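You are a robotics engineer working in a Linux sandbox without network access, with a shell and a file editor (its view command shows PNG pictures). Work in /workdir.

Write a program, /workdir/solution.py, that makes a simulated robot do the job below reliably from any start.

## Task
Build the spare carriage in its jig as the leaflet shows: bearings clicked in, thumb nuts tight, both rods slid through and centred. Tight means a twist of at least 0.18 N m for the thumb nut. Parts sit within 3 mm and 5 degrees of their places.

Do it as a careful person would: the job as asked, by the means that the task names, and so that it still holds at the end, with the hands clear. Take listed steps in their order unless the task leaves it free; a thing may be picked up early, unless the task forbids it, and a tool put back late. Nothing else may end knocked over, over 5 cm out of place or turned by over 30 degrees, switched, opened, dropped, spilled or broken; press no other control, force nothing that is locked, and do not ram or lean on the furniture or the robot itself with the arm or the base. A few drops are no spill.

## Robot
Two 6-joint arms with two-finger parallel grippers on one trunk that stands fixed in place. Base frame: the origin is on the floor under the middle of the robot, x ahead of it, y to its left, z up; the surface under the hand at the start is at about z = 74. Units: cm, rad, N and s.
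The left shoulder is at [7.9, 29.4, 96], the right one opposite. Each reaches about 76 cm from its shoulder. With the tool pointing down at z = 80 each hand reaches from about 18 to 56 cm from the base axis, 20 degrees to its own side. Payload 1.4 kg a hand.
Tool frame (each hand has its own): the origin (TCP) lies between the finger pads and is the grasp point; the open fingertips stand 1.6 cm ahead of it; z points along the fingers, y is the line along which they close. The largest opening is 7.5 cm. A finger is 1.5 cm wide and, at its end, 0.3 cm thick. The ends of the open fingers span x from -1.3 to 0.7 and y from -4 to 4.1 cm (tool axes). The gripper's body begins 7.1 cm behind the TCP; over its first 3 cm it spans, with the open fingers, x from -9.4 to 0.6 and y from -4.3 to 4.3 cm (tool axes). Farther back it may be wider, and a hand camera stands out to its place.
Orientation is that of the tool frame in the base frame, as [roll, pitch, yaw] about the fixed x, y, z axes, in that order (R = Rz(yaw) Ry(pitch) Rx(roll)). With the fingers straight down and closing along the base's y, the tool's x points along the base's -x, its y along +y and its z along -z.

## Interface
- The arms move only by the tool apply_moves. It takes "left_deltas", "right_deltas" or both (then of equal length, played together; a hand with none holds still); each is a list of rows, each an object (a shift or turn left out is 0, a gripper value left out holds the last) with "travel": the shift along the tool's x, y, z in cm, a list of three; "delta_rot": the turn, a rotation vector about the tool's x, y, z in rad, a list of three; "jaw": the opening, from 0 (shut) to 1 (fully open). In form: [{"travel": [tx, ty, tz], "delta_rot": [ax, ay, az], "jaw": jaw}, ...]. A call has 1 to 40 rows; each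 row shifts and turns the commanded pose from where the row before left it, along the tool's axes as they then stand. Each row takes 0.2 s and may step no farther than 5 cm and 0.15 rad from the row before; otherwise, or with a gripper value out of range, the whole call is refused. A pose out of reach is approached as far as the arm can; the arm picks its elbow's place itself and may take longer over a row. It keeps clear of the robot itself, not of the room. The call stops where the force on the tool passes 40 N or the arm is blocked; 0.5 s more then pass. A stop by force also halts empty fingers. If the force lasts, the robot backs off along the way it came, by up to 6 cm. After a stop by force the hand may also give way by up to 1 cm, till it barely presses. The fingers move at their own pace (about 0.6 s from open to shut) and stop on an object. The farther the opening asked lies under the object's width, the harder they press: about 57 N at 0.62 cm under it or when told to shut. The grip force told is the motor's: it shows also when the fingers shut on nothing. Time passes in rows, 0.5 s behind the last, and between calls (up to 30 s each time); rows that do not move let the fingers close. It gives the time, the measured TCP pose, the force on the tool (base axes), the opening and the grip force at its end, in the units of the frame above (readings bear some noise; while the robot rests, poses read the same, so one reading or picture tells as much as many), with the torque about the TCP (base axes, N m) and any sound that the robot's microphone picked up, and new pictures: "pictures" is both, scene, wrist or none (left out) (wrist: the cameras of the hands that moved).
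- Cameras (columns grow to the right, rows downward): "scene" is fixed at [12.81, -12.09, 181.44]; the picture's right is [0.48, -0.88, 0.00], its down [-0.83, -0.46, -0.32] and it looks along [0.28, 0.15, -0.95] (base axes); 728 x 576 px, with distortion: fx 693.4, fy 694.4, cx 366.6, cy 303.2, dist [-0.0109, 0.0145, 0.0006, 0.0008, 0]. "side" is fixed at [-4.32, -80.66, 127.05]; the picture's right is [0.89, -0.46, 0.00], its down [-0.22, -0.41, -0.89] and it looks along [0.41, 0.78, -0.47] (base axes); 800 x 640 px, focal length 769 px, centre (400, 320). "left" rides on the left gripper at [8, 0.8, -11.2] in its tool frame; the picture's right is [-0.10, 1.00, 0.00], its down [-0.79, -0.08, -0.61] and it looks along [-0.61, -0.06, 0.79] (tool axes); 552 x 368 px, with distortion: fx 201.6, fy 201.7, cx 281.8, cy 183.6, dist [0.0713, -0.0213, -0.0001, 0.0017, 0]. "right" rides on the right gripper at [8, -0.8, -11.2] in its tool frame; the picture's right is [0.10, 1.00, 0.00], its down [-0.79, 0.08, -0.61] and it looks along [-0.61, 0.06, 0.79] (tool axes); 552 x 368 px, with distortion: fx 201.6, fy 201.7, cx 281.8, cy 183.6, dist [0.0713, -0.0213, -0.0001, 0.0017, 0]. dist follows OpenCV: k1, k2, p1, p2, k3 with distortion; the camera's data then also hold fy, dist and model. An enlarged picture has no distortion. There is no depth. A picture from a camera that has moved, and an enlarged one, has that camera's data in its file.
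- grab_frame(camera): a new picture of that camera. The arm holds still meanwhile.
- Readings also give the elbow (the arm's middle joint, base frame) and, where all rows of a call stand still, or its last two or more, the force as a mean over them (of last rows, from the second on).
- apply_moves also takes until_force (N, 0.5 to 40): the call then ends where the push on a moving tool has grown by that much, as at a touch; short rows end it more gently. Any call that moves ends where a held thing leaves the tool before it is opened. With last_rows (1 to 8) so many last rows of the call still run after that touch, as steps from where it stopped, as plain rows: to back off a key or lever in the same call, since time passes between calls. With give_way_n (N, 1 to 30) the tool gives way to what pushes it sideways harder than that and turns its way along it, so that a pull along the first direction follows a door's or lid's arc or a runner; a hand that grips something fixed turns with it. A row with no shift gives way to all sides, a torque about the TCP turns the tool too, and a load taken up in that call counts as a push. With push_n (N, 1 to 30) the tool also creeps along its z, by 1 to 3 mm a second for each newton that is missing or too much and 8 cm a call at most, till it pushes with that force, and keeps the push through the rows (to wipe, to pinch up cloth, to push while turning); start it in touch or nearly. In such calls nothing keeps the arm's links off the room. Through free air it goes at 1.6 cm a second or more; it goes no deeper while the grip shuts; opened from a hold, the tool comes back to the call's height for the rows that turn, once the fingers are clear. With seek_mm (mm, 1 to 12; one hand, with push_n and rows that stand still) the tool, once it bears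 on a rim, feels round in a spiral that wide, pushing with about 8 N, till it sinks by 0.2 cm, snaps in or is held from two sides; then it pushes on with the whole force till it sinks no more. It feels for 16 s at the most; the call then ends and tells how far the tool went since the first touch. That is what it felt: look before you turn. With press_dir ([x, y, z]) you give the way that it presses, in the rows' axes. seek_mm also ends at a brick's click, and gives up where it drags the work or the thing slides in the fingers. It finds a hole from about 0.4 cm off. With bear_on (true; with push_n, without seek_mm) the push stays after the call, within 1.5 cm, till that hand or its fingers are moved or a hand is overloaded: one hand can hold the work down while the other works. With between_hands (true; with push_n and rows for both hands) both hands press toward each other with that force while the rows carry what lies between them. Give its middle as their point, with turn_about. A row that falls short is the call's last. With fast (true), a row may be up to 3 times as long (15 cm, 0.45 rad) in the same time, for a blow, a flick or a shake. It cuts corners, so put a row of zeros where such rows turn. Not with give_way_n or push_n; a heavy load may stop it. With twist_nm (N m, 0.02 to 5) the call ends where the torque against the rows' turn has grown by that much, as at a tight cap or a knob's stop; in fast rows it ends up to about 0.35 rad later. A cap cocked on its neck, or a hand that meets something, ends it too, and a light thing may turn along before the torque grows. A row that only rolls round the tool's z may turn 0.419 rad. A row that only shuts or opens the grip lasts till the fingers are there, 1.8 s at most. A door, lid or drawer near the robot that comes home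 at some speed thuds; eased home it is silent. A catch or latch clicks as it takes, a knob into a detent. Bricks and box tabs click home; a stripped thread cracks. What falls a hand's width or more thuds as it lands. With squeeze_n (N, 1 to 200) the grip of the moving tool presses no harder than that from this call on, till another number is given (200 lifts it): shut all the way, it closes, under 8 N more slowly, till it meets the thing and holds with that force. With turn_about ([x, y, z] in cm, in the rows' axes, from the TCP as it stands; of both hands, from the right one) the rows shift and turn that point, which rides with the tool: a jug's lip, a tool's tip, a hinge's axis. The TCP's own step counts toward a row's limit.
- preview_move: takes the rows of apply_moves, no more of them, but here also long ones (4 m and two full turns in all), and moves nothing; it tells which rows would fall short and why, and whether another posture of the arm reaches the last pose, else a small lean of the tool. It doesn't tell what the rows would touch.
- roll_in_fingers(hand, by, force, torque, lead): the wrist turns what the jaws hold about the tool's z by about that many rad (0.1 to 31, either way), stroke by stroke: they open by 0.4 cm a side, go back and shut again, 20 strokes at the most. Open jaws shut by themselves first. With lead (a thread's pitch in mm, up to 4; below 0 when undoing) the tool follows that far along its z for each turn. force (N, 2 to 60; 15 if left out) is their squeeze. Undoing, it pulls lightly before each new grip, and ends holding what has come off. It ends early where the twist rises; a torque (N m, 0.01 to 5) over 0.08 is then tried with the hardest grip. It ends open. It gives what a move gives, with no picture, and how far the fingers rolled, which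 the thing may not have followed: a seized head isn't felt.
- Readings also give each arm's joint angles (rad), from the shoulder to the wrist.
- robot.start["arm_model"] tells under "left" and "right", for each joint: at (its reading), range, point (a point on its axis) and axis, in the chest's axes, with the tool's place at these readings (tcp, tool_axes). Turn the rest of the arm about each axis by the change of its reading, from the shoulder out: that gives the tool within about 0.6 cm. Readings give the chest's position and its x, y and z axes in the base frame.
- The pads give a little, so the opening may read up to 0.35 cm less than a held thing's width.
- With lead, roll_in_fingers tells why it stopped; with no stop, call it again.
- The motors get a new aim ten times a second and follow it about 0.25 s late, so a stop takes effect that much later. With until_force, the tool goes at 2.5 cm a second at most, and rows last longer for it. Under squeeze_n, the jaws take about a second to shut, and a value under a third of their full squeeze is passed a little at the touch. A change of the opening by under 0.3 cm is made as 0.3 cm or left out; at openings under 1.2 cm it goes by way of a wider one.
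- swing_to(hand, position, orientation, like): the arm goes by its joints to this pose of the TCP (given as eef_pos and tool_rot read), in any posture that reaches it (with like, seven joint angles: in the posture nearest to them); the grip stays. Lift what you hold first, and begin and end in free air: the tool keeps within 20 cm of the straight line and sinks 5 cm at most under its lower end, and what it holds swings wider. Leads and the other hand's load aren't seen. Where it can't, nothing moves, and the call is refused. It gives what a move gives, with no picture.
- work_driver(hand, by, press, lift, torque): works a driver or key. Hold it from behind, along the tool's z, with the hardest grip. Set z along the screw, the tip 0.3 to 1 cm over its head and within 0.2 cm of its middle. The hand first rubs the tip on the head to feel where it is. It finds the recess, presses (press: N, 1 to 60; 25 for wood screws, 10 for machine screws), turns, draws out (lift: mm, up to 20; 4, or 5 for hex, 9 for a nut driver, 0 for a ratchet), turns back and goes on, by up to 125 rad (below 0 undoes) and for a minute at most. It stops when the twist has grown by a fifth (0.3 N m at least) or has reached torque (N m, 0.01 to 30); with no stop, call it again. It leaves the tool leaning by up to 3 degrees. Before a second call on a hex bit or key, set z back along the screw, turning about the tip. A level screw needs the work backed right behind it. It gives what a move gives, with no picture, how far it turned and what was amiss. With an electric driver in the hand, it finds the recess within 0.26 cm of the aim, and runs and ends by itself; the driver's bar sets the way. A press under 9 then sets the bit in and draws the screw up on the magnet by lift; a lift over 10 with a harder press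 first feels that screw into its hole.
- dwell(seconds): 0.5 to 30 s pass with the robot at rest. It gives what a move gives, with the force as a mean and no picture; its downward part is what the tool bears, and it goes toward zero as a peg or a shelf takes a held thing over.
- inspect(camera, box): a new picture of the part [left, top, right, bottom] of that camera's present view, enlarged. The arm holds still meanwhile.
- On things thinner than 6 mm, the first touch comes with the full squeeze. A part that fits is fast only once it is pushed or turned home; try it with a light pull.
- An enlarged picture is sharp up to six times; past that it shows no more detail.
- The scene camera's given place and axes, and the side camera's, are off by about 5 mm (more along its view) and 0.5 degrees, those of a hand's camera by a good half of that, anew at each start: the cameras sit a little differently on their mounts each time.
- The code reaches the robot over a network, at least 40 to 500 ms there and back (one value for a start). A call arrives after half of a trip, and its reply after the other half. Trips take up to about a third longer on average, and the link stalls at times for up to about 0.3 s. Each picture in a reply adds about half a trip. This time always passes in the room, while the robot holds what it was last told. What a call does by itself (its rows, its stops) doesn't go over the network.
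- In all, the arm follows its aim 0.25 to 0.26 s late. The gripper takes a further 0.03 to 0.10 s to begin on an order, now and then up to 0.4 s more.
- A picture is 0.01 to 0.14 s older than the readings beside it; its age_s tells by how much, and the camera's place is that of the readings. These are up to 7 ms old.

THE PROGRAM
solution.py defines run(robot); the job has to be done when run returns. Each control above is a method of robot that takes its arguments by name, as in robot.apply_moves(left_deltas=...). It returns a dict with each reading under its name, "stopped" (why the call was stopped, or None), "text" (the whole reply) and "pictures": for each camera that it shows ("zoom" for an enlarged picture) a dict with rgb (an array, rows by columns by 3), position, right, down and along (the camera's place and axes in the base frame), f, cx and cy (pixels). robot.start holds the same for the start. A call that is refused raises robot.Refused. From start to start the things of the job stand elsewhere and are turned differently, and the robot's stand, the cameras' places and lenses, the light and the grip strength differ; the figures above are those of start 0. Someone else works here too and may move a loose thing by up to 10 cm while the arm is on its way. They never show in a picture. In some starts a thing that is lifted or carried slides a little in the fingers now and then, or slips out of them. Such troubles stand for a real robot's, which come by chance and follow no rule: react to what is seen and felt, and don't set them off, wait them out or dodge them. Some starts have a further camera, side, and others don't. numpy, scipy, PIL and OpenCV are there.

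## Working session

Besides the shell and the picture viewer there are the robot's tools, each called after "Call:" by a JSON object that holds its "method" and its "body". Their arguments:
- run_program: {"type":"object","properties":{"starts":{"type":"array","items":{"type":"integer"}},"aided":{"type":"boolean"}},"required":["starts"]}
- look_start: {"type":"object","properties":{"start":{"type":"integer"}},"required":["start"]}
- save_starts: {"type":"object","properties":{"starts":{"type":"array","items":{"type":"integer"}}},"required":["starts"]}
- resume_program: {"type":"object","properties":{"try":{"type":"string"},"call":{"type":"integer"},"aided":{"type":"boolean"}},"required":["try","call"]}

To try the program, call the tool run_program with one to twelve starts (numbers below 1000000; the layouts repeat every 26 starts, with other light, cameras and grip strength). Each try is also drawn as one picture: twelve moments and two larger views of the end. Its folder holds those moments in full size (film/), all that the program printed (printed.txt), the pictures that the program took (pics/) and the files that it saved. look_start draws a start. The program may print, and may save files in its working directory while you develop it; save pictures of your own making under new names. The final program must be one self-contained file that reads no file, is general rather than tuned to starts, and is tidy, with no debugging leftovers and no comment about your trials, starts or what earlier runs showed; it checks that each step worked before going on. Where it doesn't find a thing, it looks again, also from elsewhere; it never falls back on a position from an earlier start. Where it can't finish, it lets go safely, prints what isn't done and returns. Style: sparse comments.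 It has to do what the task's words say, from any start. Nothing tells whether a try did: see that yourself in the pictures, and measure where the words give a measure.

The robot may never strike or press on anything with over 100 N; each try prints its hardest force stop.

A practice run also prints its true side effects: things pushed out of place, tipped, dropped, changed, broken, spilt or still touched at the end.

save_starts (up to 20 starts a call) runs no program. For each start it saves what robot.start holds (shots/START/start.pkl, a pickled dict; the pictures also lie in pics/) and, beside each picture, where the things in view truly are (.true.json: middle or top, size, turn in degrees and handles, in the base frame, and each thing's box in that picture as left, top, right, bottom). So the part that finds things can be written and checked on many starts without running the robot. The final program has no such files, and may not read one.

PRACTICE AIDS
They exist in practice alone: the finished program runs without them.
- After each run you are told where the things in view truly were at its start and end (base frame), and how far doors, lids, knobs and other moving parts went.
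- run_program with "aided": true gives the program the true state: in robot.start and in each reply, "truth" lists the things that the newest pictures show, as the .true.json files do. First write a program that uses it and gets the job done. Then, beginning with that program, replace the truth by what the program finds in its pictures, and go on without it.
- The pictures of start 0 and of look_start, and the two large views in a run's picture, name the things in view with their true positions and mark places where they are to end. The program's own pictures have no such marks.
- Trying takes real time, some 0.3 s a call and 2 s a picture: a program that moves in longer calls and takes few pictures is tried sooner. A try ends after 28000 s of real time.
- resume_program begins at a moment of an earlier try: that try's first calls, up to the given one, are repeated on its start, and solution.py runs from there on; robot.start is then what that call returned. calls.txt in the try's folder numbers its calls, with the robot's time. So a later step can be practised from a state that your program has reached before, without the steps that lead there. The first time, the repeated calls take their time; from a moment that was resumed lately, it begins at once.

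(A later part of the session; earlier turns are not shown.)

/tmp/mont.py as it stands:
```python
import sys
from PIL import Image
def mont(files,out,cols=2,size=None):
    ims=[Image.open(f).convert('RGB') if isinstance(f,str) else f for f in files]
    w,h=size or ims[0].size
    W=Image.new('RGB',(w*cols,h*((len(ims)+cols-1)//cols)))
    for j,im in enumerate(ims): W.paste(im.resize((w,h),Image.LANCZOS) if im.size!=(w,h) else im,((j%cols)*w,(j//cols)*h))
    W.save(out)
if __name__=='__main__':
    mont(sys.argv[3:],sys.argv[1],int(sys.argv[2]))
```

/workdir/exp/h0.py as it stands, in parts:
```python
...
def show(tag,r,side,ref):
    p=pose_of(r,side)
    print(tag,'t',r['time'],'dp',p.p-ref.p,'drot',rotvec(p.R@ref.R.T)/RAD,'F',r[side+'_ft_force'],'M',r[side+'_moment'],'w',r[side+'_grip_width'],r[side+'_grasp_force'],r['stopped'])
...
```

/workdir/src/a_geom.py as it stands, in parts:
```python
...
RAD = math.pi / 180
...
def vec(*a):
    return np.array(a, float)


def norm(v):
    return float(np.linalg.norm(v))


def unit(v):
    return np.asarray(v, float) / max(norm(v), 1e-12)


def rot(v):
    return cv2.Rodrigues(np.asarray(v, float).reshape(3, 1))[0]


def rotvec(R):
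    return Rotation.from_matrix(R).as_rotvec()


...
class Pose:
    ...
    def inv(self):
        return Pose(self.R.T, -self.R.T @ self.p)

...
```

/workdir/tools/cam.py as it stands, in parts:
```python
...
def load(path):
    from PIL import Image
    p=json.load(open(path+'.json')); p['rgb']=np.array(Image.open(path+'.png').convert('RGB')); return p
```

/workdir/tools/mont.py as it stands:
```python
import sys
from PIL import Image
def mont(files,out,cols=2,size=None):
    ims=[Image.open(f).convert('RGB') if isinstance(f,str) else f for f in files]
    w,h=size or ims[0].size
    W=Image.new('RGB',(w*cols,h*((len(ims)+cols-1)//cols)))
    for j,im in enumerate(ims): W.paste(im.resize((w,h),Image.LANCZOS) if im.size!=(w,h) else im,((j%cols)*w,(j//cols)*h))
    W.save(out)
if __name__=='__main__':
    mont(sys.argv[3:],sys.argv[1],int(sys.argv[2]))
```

View /tmp/a.png

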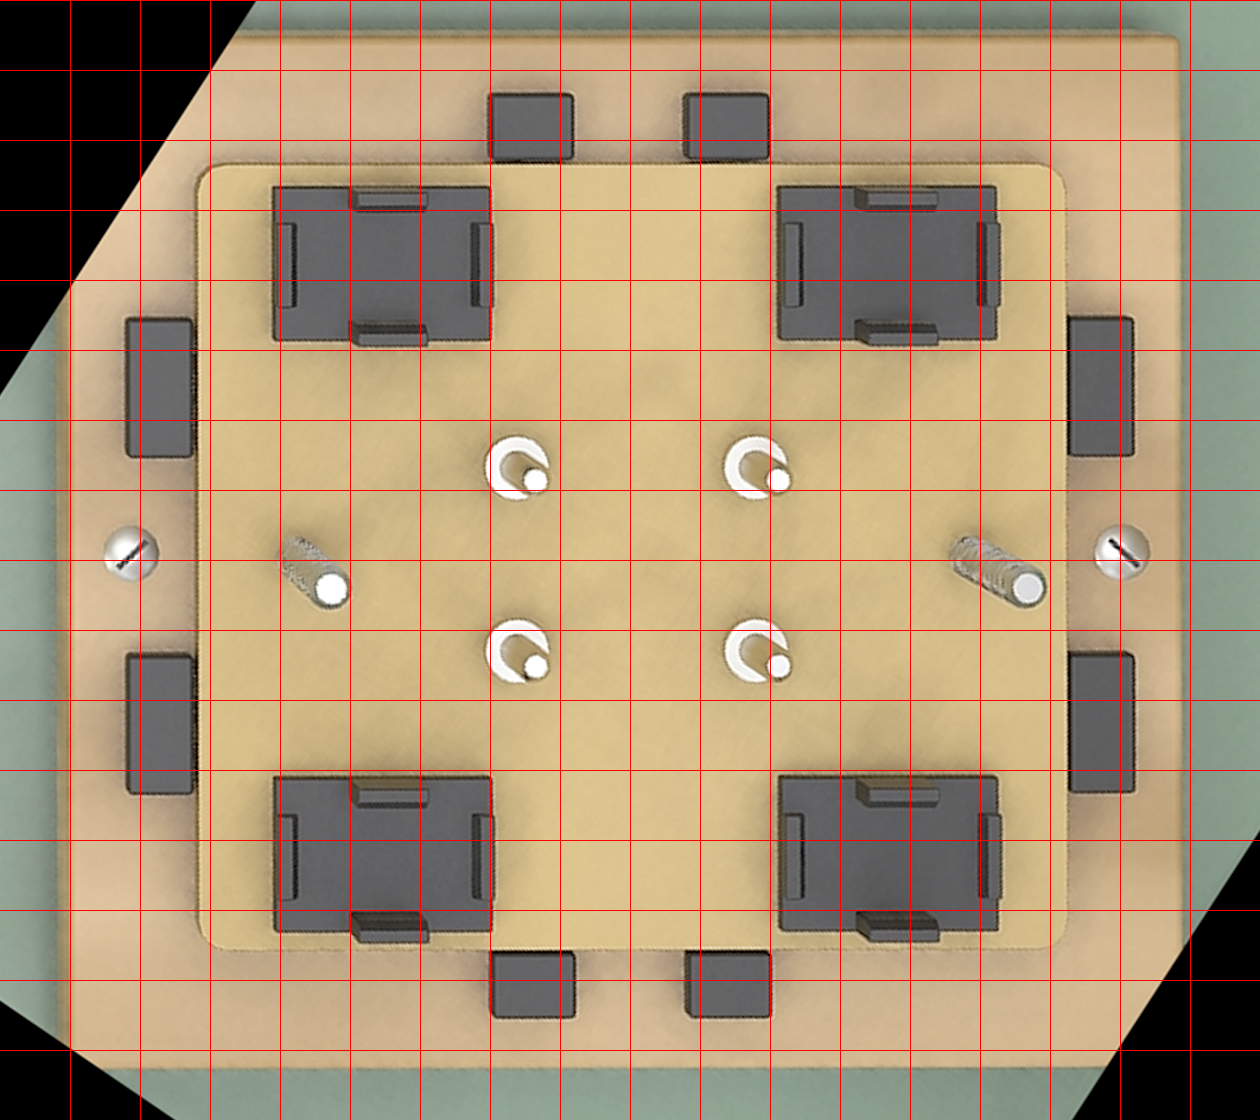

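```bash
cd /workdir; cat > src/b_vision.py <<'E'


# ---------------------------------------------------------------- pictures and model fitting

ANY, DARK, GOLD, WOOD, STEEL, BLUE, WHITE, BRASS, SKIP = range(9)
TINT = {DARK: (40, 38, 40), GOLD: (200, 160, 80), WOOD: (200, 150, 95), BLUE: (25, 55, 130),
        WHITE: (200, 195, 180), BRASS: (170, 120, 30), ANY: (130, 150, 115)}


def contrast_table():
    """For two materials, the colour change expected across their border (zero: any change)."""
    table = np.zeros((9, 9, 3), np.float32)
    for a in TINT:
        for b in TINT:
            if a != b and not (BRASS in (a, b) and DARK not in (a, b)):
                table[a, b] = unit(vec(*TINT[b]) - vec(*TINT[a]))
    return table


CONTRAST = contrast_table()


class Picture:
    """An undistorted picture; pose is the camera's (x right, y down, z along the view)."""

    def __init__(self, data):
        self.f, self.c = float(data["f"]), vec(data["cx"], data["cy"])
        rgb = data["rgb"]
        self.h, self.w = rgb.shape[:2]
        if "dist" in data:
            K = np.array([[self.f, 0, self.c[0]], [0, data["fy"], self.c[1]], [0, 0, 1]])
            rgb = cv2.undistort(rgb, K, np.asarray(data["dist"], float), None,
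                                np.array([[self.f, 0, self.c[0]], [0, self.f, self.c[1]], [0, 0, 1]]))
        self.rgb = rgb.astype(np.float32)
        u, _, v = np.linalg.svd(np.array([data["right"], data["down"], data["along"]], float).T)
        self.pose = Pose(u @ v, data["position"])
        self.blurred = {}

    def smooth(self, sigma):
        if sigma not in self.blurred:
            self.blurred[sigma] = cv2.GaussianBlur(self.rgb, (0, 0), sigma)
        return self.blurred[sigma]

    def pixel(self, local):
        return self.f * local[..., :2] / np.maximum(local[..., 2:], 0.5) + self.c

    def project(self, points):
        return self.pixel(self.pose.inv()(points))

    def rays(self, uv):
        n = (np.asarray(uv, float) - self.c) / self.f
        return np.concatenate([n, np.ones_like(n[..., :1])], -1)

    def on_level(self, uv, z):
        d = self.rays(uv) @ self.pose.R.T
        return self.pose.p + d * ((z - self.pose.p[2]) / np.minimum(d[..., 2:], -1e-3))

    def inside(self, uv, margin=0):
        return np.all((uv >= margin) & (uv <= vec(self.w, self.h) - 1 - margin), -1)


def sample(image, uv):
    uv = np.asarray(uv, np.float32)
    flat = uv.reshape(len(uv), -1, 2)
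    out = cv2.remap(image, flat[..., 0], flat[..., 1], cv2.INTER_LINEAR, borderMode=cv2.BORDER_REPLICATE)
    return out.reshape(uv.shape[:-1] + image.shape[2:])


class Solid:
    """A convex solid between two rings of corners."""

    def __init__(self, low, high, side, cap=None, creased=False):
        n = len(low)
        self.corners = np.vstack([low, high]).astype(float)
        self.creased = creased
        c, i = self.corners, np.arange(n)
        j = (i + 1) % n
        cap_normal = lambda r: np.cross(r - r.mean(0), np.roll(r, -1, 0) - r.mean(0)).sum(0)
        normals = np.vstack([np.cross(c[j + n] - c[i], c[i + n] - c[j]), cap_normal(c[:n]), cap_normal(c[n:])])
        normals /= np.linalg.norm(normals, axis=1)[:, None]
        middles = np.vstack([(c[i] + c[j] + c[i + n] + c[j + n]) / 4, c[:n].mean(0), c[n:].mean(0)])
        normals *= np.sign(np.sum(normals * (middles - c.mean(0)), 1))[:, None]
        self.normals, self.offsets = normals, np.sum(normals * middles, 1)
        self.material = np.array([side] * n + [side if cap is None else cap] * 2)
        self.edges = np.vstack([np.c_[i, j, i, i * 0 + n], np.c_[i + n, j + n, i, i * 0 + n + 1],
                                np.c_[j, j + n, i, j]])

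    def hit(self, eye, rays):
        slope = rays @ self.normals.T
        t = (self.offsets - self.normals @ eye) / np.where(np.abs(slope) < 1e-9, 1e-9, slope)
        enter = np.where(slope < 0, t, -np.inf)
        face = enter.argmax(1)
        near = enter[np.arange(len(rays)), face]
        far = np.where(slope >= 0, t, np.inf).min(1)
        return np.where((near < far) & (near > 0), near, np.inf), self.material[face]


def prism(outline, z0, z1, side, cap=None, **kw):
    outline = np.asarray(outline, float)
    return Solid(np.c_[outline, np.full(len(outline), z0)], np.c_[outline, np.full(len(outline), z1)], side, cap, **kw)


def oblong(x, y, hx, hy, radius=0.0):
    signs = ((1, 1), (-1, 1), (-1, -1), (1, -1))
    steps = np.linspace(0, math.pi / 2, 4) if radius else [0]
    return np.array([(x + sx * (hx - radius) + radius * math.cos(a + k * math.pi / 2),
                      y + sy * (hy - radius) + radius * math.sin(a + k * math.pi / 2))
                     for k, (sx, sy) in enumerate(signs) for a in steps])


def ring(radius, z, n=32, x=0.0, y=0.0):
    a = np.arange(n) * 2 * math.pi / n
    r = radius * 2 / (1 + math.cos(math.pi / n))
    return np.c_[x + r * np.cos(a), y + r * np.sin(a), np.full(n, z)]


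def cylinder(radius, z0, z1, side, cap=None, n=32, x=0.0, y=0.0, top=None, **kw):
    return Solid(ring(radius, z0, n, x, y), ring(top or radius, z1, n, x, y), side, cap, **kw)


def cast(pic, scene, uv):
    """Depth and material seen at these pixels; scene lists (solids, pose in the camera's axes)."""
    depth, material = np.full(len(uv), np.inf), np.full(len(uv), ANY)
    rays = pic.rays(uv)
    for solids, pose in scene:
        eye = pose.inv().p
        for s in solids:
            local = pose(s.corners)
            if local[:, 2].max() < 0.5:
                continue
            px = pic.pixel(local)
            lo, hi = px.min(0), px.max(0)
            near = np.flatnonzero((uv[:, 0] >= lo[0]) & (uv[:, 0] <= hi[0]) & (uv[:, 1] >= lo[1]) & (uv[:, 1] <= hi[1]))
            if len(near):
                t, m = s.hit(eye, rays[near] @ pose.R)
                nearer = t < depth[near]
                depth[near[nearer]], material[near[nearer]] = t[nearer], m[nearer]
    return depth, material


class Outline:
    """Points on the borders of a body that a picture should show."""

    def __init__(self, pic, solids, pose, others=(), spacing=4.0, clear=2.5, margin=3):
        eye = pose.inv().p
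        a, b, inward, crease = [], [], [], []
        for s in solids:
            front = s.normals @ eye > s.offsets
            v0, v1, f0, f1 = s.edges.T
            rim = front[f0] != front[f1]
            fold = front[f0] & front[f1] & (f1 >= len(s.normals) - 2)
            fold &= (s.material[f0] != s.material[f1]) | s.creased
            keep = (rim | fold) & (s.material[0] != SKIP)
            a.append(s.corners[v0[keep]])
            b.append(s.corners[v1[keep]])
            inward.append(np.tile(s.corners.mean(0), (keep.sum(), 1)))
            crease.append(np.full(keep.sum(), s.creased))
        a, b, inward, crease = map(np.concatenate, (a, b, inward, crease))
        pa, pb = pic.pixel(pose(a)), pic.pixel(pose(b))
        length = np.minimum(np.linalg.norm(pb - pa, axis=1), 2000)
        start = np.r_[0, np.cumsum(length)]
        s = np.arange(spacing / 2, start[-1], spacing)
        e = np.searchsorted(start, s, "right") - 1
        points = a[e] + (b - a)[e] * ((s - start[e]) / length[e])[:, None]
        local = pose(points)
        uv = pic.pixel(local)
        ok = pic.inside(uv, margin) & (local[:, 2] > 2)
        e, points, local, uv = e[ok], points[ok], local[ok], uv[ok]
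        t = pic.pixel(local + 1e-3 * (b - a)[e] @ pose.R.T) - uv
        n = np.c_[t[:, 1], -t[:, 0]] / np.maximum(np.linalg.norm(t, axis=1), 1e-12)[:, None]
        n *= np.where(np.sum(n * (pic.pixel(pose(inward[e])) - uv), 1) > 0, -1, 1)[:, None]
        offsets = vec(-clear, -0.3, 0.3, clear)
        depth, m = cast(pic, [(solids, pose), *others], (uv + offsets[:, None, None] * n).reshape(-1, 2))
        depth, m = depth.reshape(4, -1), m.reshape(4, -1)
        slack = 0.08 + 4 * local[:, 2] / pic.f
        ok = (np.minimum(depth[1], depth[2]) > local[:, 2] - slack) & (np.minimum(depth[1], depth[2]) < local[:, 2] + 1)
        ok &= (m[1] != m[2]) | crease[e]
        ok &= (m[0] == m[1]) & (m[2] == m[3]) & (m[1] != SKIP) & (m[2] != SKIP)
        ok &= ~(np.isin(m[1], (GOLD, WOOD)) & np.isin(m[2], (GOLD, WOOD)))
        self.pic, self.points, self.normals = pic, points[ok], n[ok]
        self.inner, self.outer = m[1][ok], m[2][ok]

    def keep(self, mask):
        self.points, self.normals, self.inner, self.outer = (
            x[mask] for x in (self.points, self.normals, self.inner, self.outer))
        return self

    def response(self, uv, steps, sigma):
        """Strength of the expected kind of edge at steps along the normals."""
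        image, n = self.pic.smooth(sigma), self.normals[:, None]
        at = uv[:, None] + steps[None, :, None] * n
        slope = (sample(image, at + sigma * n) - sample(image, at - sigma * n))
        expected = CONTRAST[self.inner, self.outer]
        size = np.linalg.norm(slope, axis=2)
        along = np.einsum("nsc,nc->ns", slope, expected)
        return np.where(expected.any(1)[:, None], np.maximum(along, 0), size) * self.pic.inside(at, 1)

    def search(self, pose, reach):
        """The nearest strong edge along each normal, and how far it is to be trusted."""
        uv = self.pic.pixel(pose(self.points))
        step = max(0.5, reach / 12)
        steps = np.arange(-reach - step, reach + 1.5 * step, step)
        r = self.response(uv, steps, 1.0 if reach < 8 else 1.8)
        peak = (r[:, 1:-1] >= r[:, :-2]) & (r[:, 1:-1] > r[:, 2:])
        merit = np.sqrt(r[:, 1:-1]) * peak * np.exp(-0.5 * (steps[1:-1] / reach) ** 2)
        k, i = merit.argmax(1) + 1, np.arange(len(uv))
        left, mid, right = r[i, k - 1], r[i, k], r[i, k + 1]
        shift = steps[k] + step * np.clip(0.5 * (right - left) / np.maximum(2 * mid - left - right, 1e-6), -1, 1)
        trust = np.clip((mid - 4) / 20, 0, 1) * (merit.max(1) > 0)
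        return uv + shift[:, None] * self.normals, trust


def stiffness(shift, turn, axes=np.eye(3)):
    """Information matrix of a pose from its spreads (cm, rad) along the columns of axes."""
    W = np.zeros((6, 6))
    W[:3, :3] = axes @ np.diag(np.ones(3) / np.square(shift)) @ axes.T
    W[3:, 3:] = axes @ np.diag(np.ones(3) / np.square(turn)) @ axes.T
    return W


class Fit:
    """Fits a body's pose (camera axes) to the edges in pictures taken from one place."""

    def __init__(self, pics, solids, pose, firmness, others=(), reaches=(10, 5, 2.5), prior=None,
                 choose=None, spacing=4.0):
        prior = prior or pose
        self.pose, self.support, self.count, self.information = pose, 0.0, 0, firmness
        for reach in reaches:
            self.outlines = [Outline(p, solids, self.pose, others, spacing) for p in pics]
            self.outlines = [o for o in (o.keep(choose(o)) if choose else o for o in self.outlines) if len(o.points)]
            if not self.outlines:
                self.support, self.count = 0.0, 0
                return
            for _ in range(2):
                self.settle([o.search(self.pose, reach) for o in self.outlines], reach, prior, firmness)

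    def settle(self, found, reach, prior, firmness):
        trust = np.concatenate([t for _, t in found])
        self.count = len(trust)
        for scale in np.geomspace(reach, max(1.0, reach / 2.5), 4):
            rows, misses = [], []
            for o, (target, _) in zip(self.outlines, found):
                X = self.pose(o.points)
                g = o.pic.f / X[:, 2:] * np.c_[o.normals, -np.sum(o.normals * X[:, :2], 1) / X[:, 2]]
                rows.append(np.c_[g, np.cross(X - self.pose.p, g)])
                misses.append(np.sum((target - o.pic.pixel(X)) * o.normals, 1))
            J, self.miss = np.vstack(rows), np.concatenate(misses)
            self.weight = trust / (1 + (self.miss / scale) ** 2) ** 2
            w = self.weight / (0.25 * scale ** 2 * (1 + self.count / 40))
            self.information = J.T @ (J * w[:, None]) + firmness
            pull = np.r_[prior.p - self.pose.p, rotvec(prior.R @ self.pose.R.T)]
            d = np.linalg.solve(self.information, J.T @ (w * self.miss) + firmness @ pull)
            self.pose = Pose(rot(d[3:]) @ self.pose.R, self.pose.p + d[:3])
        self.good = (np.abs(self.miss) < 1.3) & (trust > 0.2)
        self.support = float(self.good.mean())


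def slide(pic, solids, pose, others, span, choose=None, turns=(0.0,)):
    """Coarse search: turns the camera, by up to span pixels, till the body's outline lies on edges."""
    k = max(1, int(round(span / 24)))
    image = cv2.resize(pic.smooth(0.8 * k), None, fx=1 / k, fy=1 / k, interpolation=cv2.INTER_AREA)
    gx, gy = (cv2.Sobel(image, cv2.CV_32F, dx, 1 - dx, scale=0.25) for dx in (1, 0))
    m = int(span / k) + 1
    pad = lambda g: np.pad(g, ((3 * m, 3 * m), (3 * m, 3 * m), (0, 0)))
    gx, gy = pad(gx), pad(gy)
    o = Outline(pic, solids, pose, others, 5.0, clear=1.0, margin=-span)
    o.keep(choose(o) if choose else np.ones(len(o.points), bool))
    if len(o.points) < 8:
        return pose
    o.keep(np.linspace(0, len(o.points) - 1, min(len(o.points), 220)).astype(int))
    expected = CONTRAST[o.inner, o.outer].astype(float)
    best, middle = (-1.0, pose), unit(pose(o.points).mean(0))
    d = np.arange(-m, m + 1)
    nearness = np.exp(-0.25 * (d[:, None] ** 2 + d ** 2) / m ** 2)
    for turn in turns:
        turned = pose.turned(turn * middle, np.zeros(3))
        at = np.round((pic.pixel(turned(o.points)) + 0.5) / k - 0.5).astype(int) + 3 * m
        at = np.clip(at, m, np.array(gx.shape[1::-1]) - m - 1)
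        total = np.zeros((2 * m + 1, 2 * m + 1))
        for (u, v), n, e in zip(at, o.normals, expected):
            window = np.s_[v - m:v + m + 1, u - m:u + m + 1]
            g = n[0] * gx[window] + n[1] * gy[window]
            total += np.minimum(np.maximum(g @ e, 0) if e.any() else np.linalg.norm(g, axis=2), 40)
        total = cv2.GaussianBlur(total, (0, 0), 0.8) * nearness
        v, u = np.unravel_index(total.argmax(), total.shape)
        if total[v, u] > best[0]:
            aim = unit(pic.rays(pic.pixel(middle * 10) + k * vec(u - m, v - m)))
            best = total[v, u], turned.turned(np.cross(middle, aim), np.zeros(3))
    return best[1]
E
cat > tools/dbg.py <<'E'
def overlay(pic,fits=(),wire=(),k=2,gamma=0.8):
    im=cv2.resize((255*(np.clip(pic.rgb,0,255)/255)**gamma).astype(np.uint8),None,fx=k,fy=k,interpolation=cv2.INTER_CUBIC)
    P=lambda p:tuple(np.clip(np.round((np.asarray(p)+.5)*k*16-8),-1e6,1e6).astype(int).tolist())
    for solids,pose in wire:
        for s in solids:
            px=pic.pixel(pose(s.corners))
            for a,b,_,_ in s.edges: cv2.line(im,P(px[a]),P(px[b]),(0,255,255),1,cv2.LINE_AA,4)
    for f in fits:
        i=0
        for o in f.outlines:
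            uv=o.pic.pixel(f.pose(o.points))
            if o.pic is pic:
                for j,p in enumerate(uv): cv2.circle(im,P(p),16,(0,255,0) if f.good[i+j] else (255,0,0),-1,cv2.LINE_AA,4)
            i+=len(uv)
    from PIL import Image
    return Image.fromarray(im)
E
cat > /tmp/jigm.py <<'E'
P0=dict(cx=4.2,cy=3.6,chx=1.1,chy=1.55,ch=0.25,tin=0.75,tout=1.0,tw=0.5,th=1.45,tin2=.75,tout2=1.0,ein=1.25,eout=1.5,ew=.6,eh=.55,bh=-0.1,bx=5.65,bw=.95,by=1.4,bhy=.6,b2x=2.4,b2h=1.0,b2y=6.25,jx=7.4,jy=8.0,px=1.3,py=1.7,cr=.45,chh=.3,pr=.25,ph=1.9,sy=4.8,sr=.3,sh=3.6,rr=.5,pt=.5,pc=.12,sc=.12,hx=5.6,hy=6.2)
def jigm(P):
    g=type('P',(),P); S=[prism(oblong(0,0,g.jx,g.jy),-2.3,-g.pt,WOOD),prism(oblong(0,0,g.hx,g.hy,g.rr),-g.pt,0,DARK,GOLD)]
    for sx in(1,-1):
        for sy in(1,-1):
            x,y=sx*g.cx,sy*g.cy
            S.append(prism(oblong(x,y,g.chx,g.chy),0,g.ch,DARK))
            for s in(1,-1):
                S.append(Solid(np.c_[oblong(x+s*(g.tin+g.tout)/2,y,(g.tout-g.tin)/2,g.tw),[g.ch]*4],np.c_[oblong(x+s*(g.tin2+g.tout2)/2,y,(g.tout2-g.tin2)/2,g.tw),[g.th]*4],DARK))
                S.append(prism(oblong(x,y+s*(g.ein+g.eout)/2,g.ew,(g.eout-g.ein)/2),g.ch,g.eh,DARK))
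            S.append(prism(oblong(sx*(g.bx+g.bw/2),sy*g.by,g.bw/2,g.bhy),-g.pt,g.bh,DARK))
            S.append(prism(oblong(sx*g.b2x,sy*(g.b2y+g.bw/2),g.b2h,g.bw/2),-g.pt,g.bh,DARK))
            S.append(cylinder(g.cr,0,g.chh,STEEL,n=16,x=sx*g.px,y=sy*g.py))
            S.append(cylinder(g.pr,g.chh,g.ph-g.pc,STEEL,n=16,x=sx*g.px,y=sy*g.py))
            S.append(cylinder(g.pr,g.ph-g.pc,g.ph,STEEL,n=16,x=sx*g.px,y=sy*g.py,top=.16))
        S.append(cylinder(g.sr,0,g.sh-g.sc,STEEL,n=16,y=sx*g.sy))
        S.append(cylinder(g.sr,g.sh-g.sc,g.sh,STEEL,n=16,y=sx*g.sy,top=.22))
    return S
E
cat > /tmp/t.py <<'E'
exec(open('src/a_geom.py').read()+open('src/b_vision.py').read()+open('tools/dbg.py').read()+open('/tmp/jigm.py').read())
import pickle,glob,sys,time
sys.path.insert(0,'tools')
from mont import mont
np.set_printoptions(precision=3,suppress=True,linewidth=200)
S=jigm(P0); out=[]; keep=[]
for st in (28,54):
  L=pickle.load(open(glob.glob(f'runs/*_start{st}/log.pkl')[-1],'rb'))
  for i in (0,3,6,9,12):
    pics=[Picture(L[j][2]) for j in ([i] if i<6 else [i,i+1,i+2])]
    pic=pics[0]; t=time.time()
    p0=pic.pose.inv()@Pose(None,[48.2,-15,76.3])
    p=slide(pic,S,p0,(),80,turns=(-.08,-.04,0,.04,.08)); t1=time.time()
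    f=Fit(pics[:1],S,p,stiffness(2,.1),reaches=(16,10,5),choose=lambda o:(o.inner!=STEEL))
    f=Fit(pics,S,f.pose,stiffness(2,.1),reaches=(5,2.5))
    print(st,i,f.support,f.count,t1-t,time.time()-t1,(pic.pose@f.pose).p,rotvec((pic.pose@f.pose).R)/RAD)
    keep.append((pics,f.pose))
    if st==28: out+=[overlay(q,[f],k=1.4) for q in (pics if i==9 else pics[:1])][-1:]+([overlay(pics[1],[f],k=1.4)] if i==9 else [])
pickle.dump(keep,open('/tmp/keep.pkl','wb'))
mont(out,'/tmp/a.png',2,(900,620))
E
python3 /tmp/t.py
```

```text
28 0 0.7812939521800282 1422 0.05812263488769531 0.08628535270690918 [ 47.93  -15.8    75.971] [-0.082 -0.082 -0.148]
28 3 0.6622377622377622 1430 0.0534510612487793 0.08620572090148926 [ 48.834 -14.88   75.836] [-0.094 -0.057 -0.174]
28 6 0.6669615214506855 2261 0.045957326889038086 0.09746146202087402 [ 47.809 -15.399  76.457] [ 1.614  1.299 -1.52 ]
28 9 0.808295397066262 1977 0.04726290702819824 0.09685611724853516 [ 48.433 -15.228  76.289] [ 1.498  1.635 -1.023]
28 12 0.5996621621621622 2368 0.047560691833496094 0.11382508277893066 [ 48.18  -14.991  76.063] [ 2.311  0.621 -0.324]
54 0 0.9049153908138597 1241 0.0508425235748291 0.09297418594360352 [ 47.42  -14.368  76.287] [0.45  0.226 0.053]
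54 3 0.6994106090373281 1527 0.061212778091430664 0.10056376457214355 [ 48.326 -14.82   75.916] [-0.222 -0.241  0.102]
54 6 0.6441860465116279 2150 0.04936504364013672 0.10959315299987793 [ 47.797 -14.35   76.312] [ 0.914  1.064 -0.888]
54 9 0.7674661105318039 1918 0.05207633972167969 0.11036109924316406 [ 47.688 -15.041  76.291] [ 1.447  1.188 -0.918]
54 12 0.3873638344226579 2295 0.05407261848449707 0.12328147888183594 [ 48.383 -14.243  75.979] [ 1.492  1.367 -0.882]
```

View /tmp/a.png

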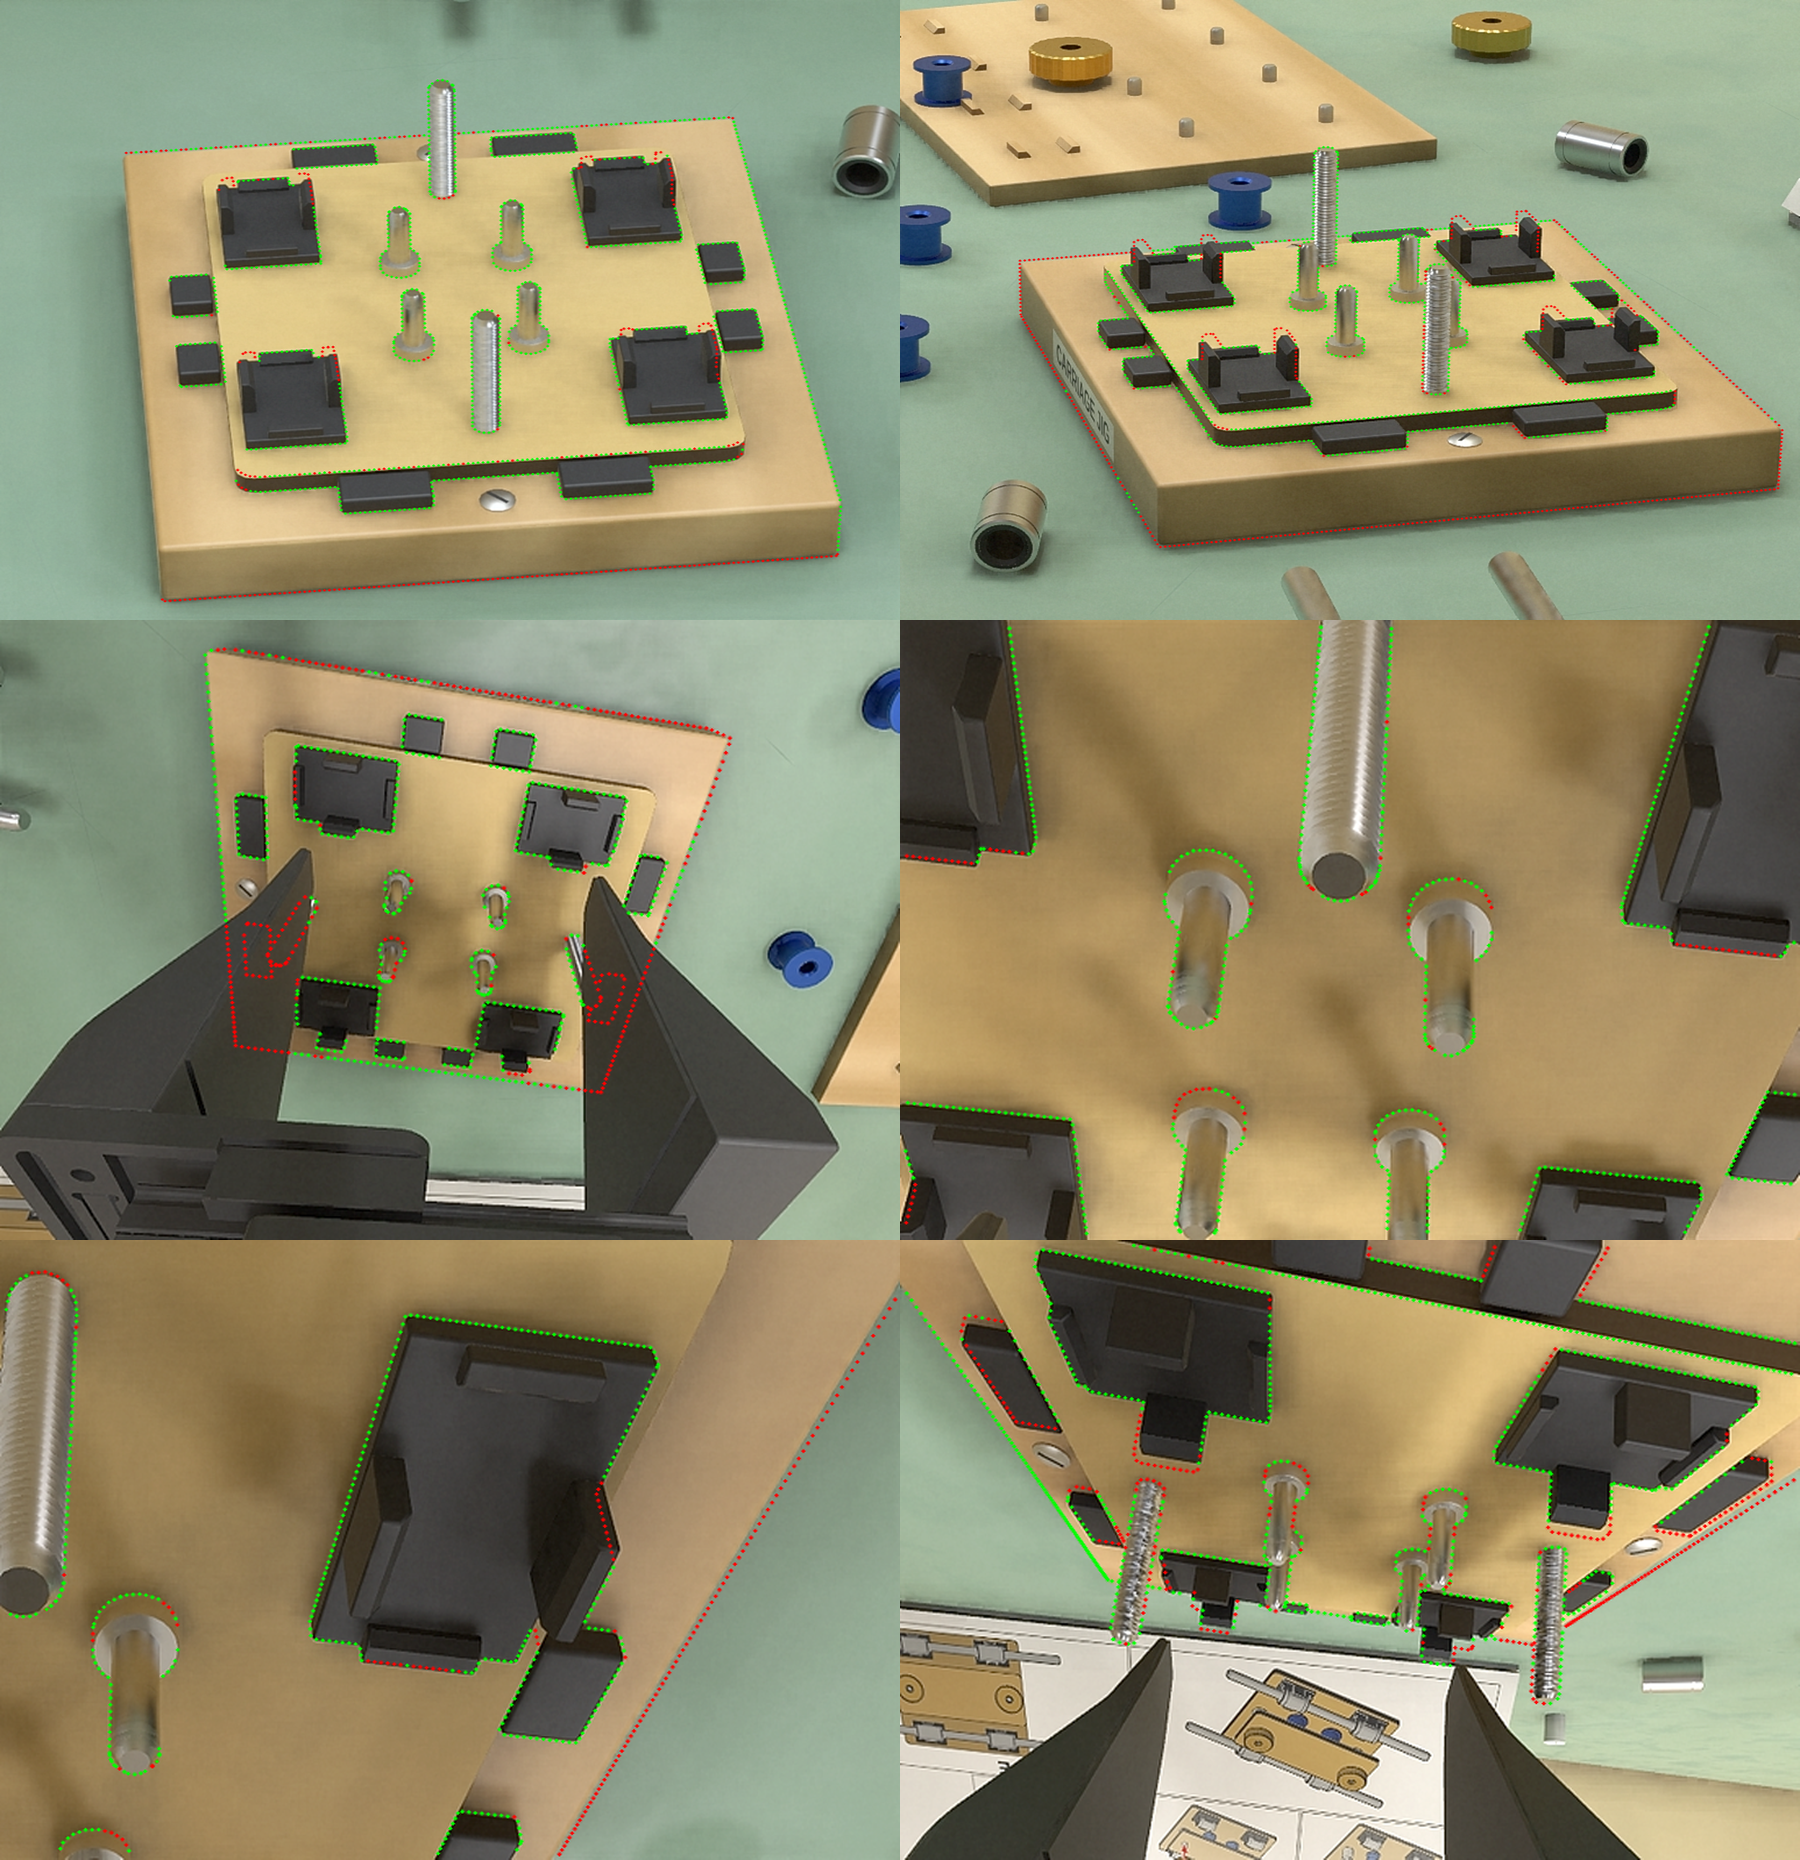

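```bash
cd /workdir; cat > tools/refine.py <<'E'
def refine(P,model,views,names,rounds=3,firm=None,others=None,step=0.02,reach=4):
    """views: list of [pics,pose]; joint linearised fit of parameters"""
    firm=stiffness(2,.1) if firm is None else firm
    for rd in range(rounds):
        S=model(P); Sd={n:model({**P,n:P[n]+1e-3}) for n in names}
        H=np.eye(len(names))/0.1**2; g=np.zeros(len(names)); sup=[]
        for vi,v in enumerate(views):
            oth=others[vi] if others else ()
            fm=firm[vi] if isinstance(firm,list) else firm
            f=Fit(v[0],S,v[1],fm,oth,reaches=(reach,reach if rd<rounds-2 else 2.5),prior=v[2] if len(v)>2 else None); v[1]=f.pose; sup.append(f.support)
            rows=[]
            A=np.vstack([s.corners[s.edges[:,0]] for s in S]); B=np.vstack([s.corners[s.edges[:,1]] for s in S])
            for o in f.outlines:
                D=B-A; t=np.clip(np.einsum('pec,ec->pe',o.points[:,None]-A,D)/np.maximum((D*D).sum(1),1e-12),0,1)
                e=np.linalg.norm(A+t[...,None]*D-o.points[:,None],axis=2).argmin(1); t=t[np.arange(len(e)),e][:,None]
                X=f.pose(o.points); gg=o.pic.f/X[:,2:]*np.c_[o.normals,-np.sum(o.normals*X[:,:2],1)/X[:,2]]
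                cols=[]
                for n in names:
                    A2=np.vstack([s.corners[s.edges[:,0]] for s in Sd[n]]); B2=np.vstack([s.corners[s.edges[:,1]] for s in Sd[n]])
                    d=((A2-A)[e]*(1-t)+(B2-B)[e]*t)/1e-3
                    cols.append(np.sum(gg*(d@f.pose.R.T),1))
                rows.append(np.c_[np.array(cols).T,gg,np.cross(X-f.pose.p,gg)])
            J=np.vstack(rows); w=f.weight/(1+f.count/40)/.25; M=J.T@(J*w[:,None]); b=J.T@(w*f.miss); k=len(names); M[k:,k:]+=fm
            Z=M[:k,k:]@np.linalg.inv(M[k:,k:]); H+=M[:k,:k]-Z@M[k:,:k]; g+=b[:k]-Z@b[k:]
        d=np.linalg.solve(H,g)
        for n,x in zip(names,d): P[n]+=x
    sd=np.sqrt(np.diag(np.linalg.inv(H)))
    print(np.round(sup,2)); print(' '.join(f'{n}={P[n]:.3f}({s:.3f})' for n,s in zip(names,sd)))
E
cat > /tmp/t.py <<'E'
exec(open('src/a_geom.py').read()+open('src/b_vision.py').read()+open('tools/dbg.py').read()+open('/tmp/jigm.py').read()+open('tools/refine.py').read())
import pickle,glob,sys,time
sys.path.insert(0,'tools')
from mont import mont
keep=[list(k) for i,k in enumerate(pickle.load(open('/tmp/keep.pkl','rb'))) if i%5!=4]
P=dict(P0); P['th']=1.3; P['tout2']=1.05
names=[n for n in P if n not in('cy','tin','ein')]
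refine(P,jigm,keep,names,rounds=8,reach=6)
E
python3 /tmp/t.py
```

```text
[0.98 0.83 0.71 0.95 0.93 0.86 0.68 0.92]
cx=4.212(0.006) chx=1.095(0.003) chy=1.540(0.004) ch=0.289(0.010) tout=1.083(0.016) tw=0.495(0.010) th=1.233(0.014) tin2=0.863(0.021) tout2=1.088(0.008) eout=1.539(0.010) ew=0.594(0.010) eh=0.547(0.012) bh=-0.073(0.008) bx=5.695(0.038) bw=0.903(0.037) by=1.404(0.006) bhy=0.582(0.007) b2x=2.408(0.007) b2h=0.987(0.007) b2y=6.269(0.038) jx=7.354(0.010) jy=7.905(0.010) px=1.303(0.003) py=1.698(0.006) cr=0.443(0.005) chh=0.303(0.016) pr=0.246(0.004) ph=1.893(0.014) sy=4.791(0.009) sr=0.297(0.003) sh=3.573(0.018) rr=0.405(0.039) pt=0.494(0.006) pc=0.196(0.032) sc=0.125(0.029) hx=5.606(0.007) hy=6.211(0.007)
```

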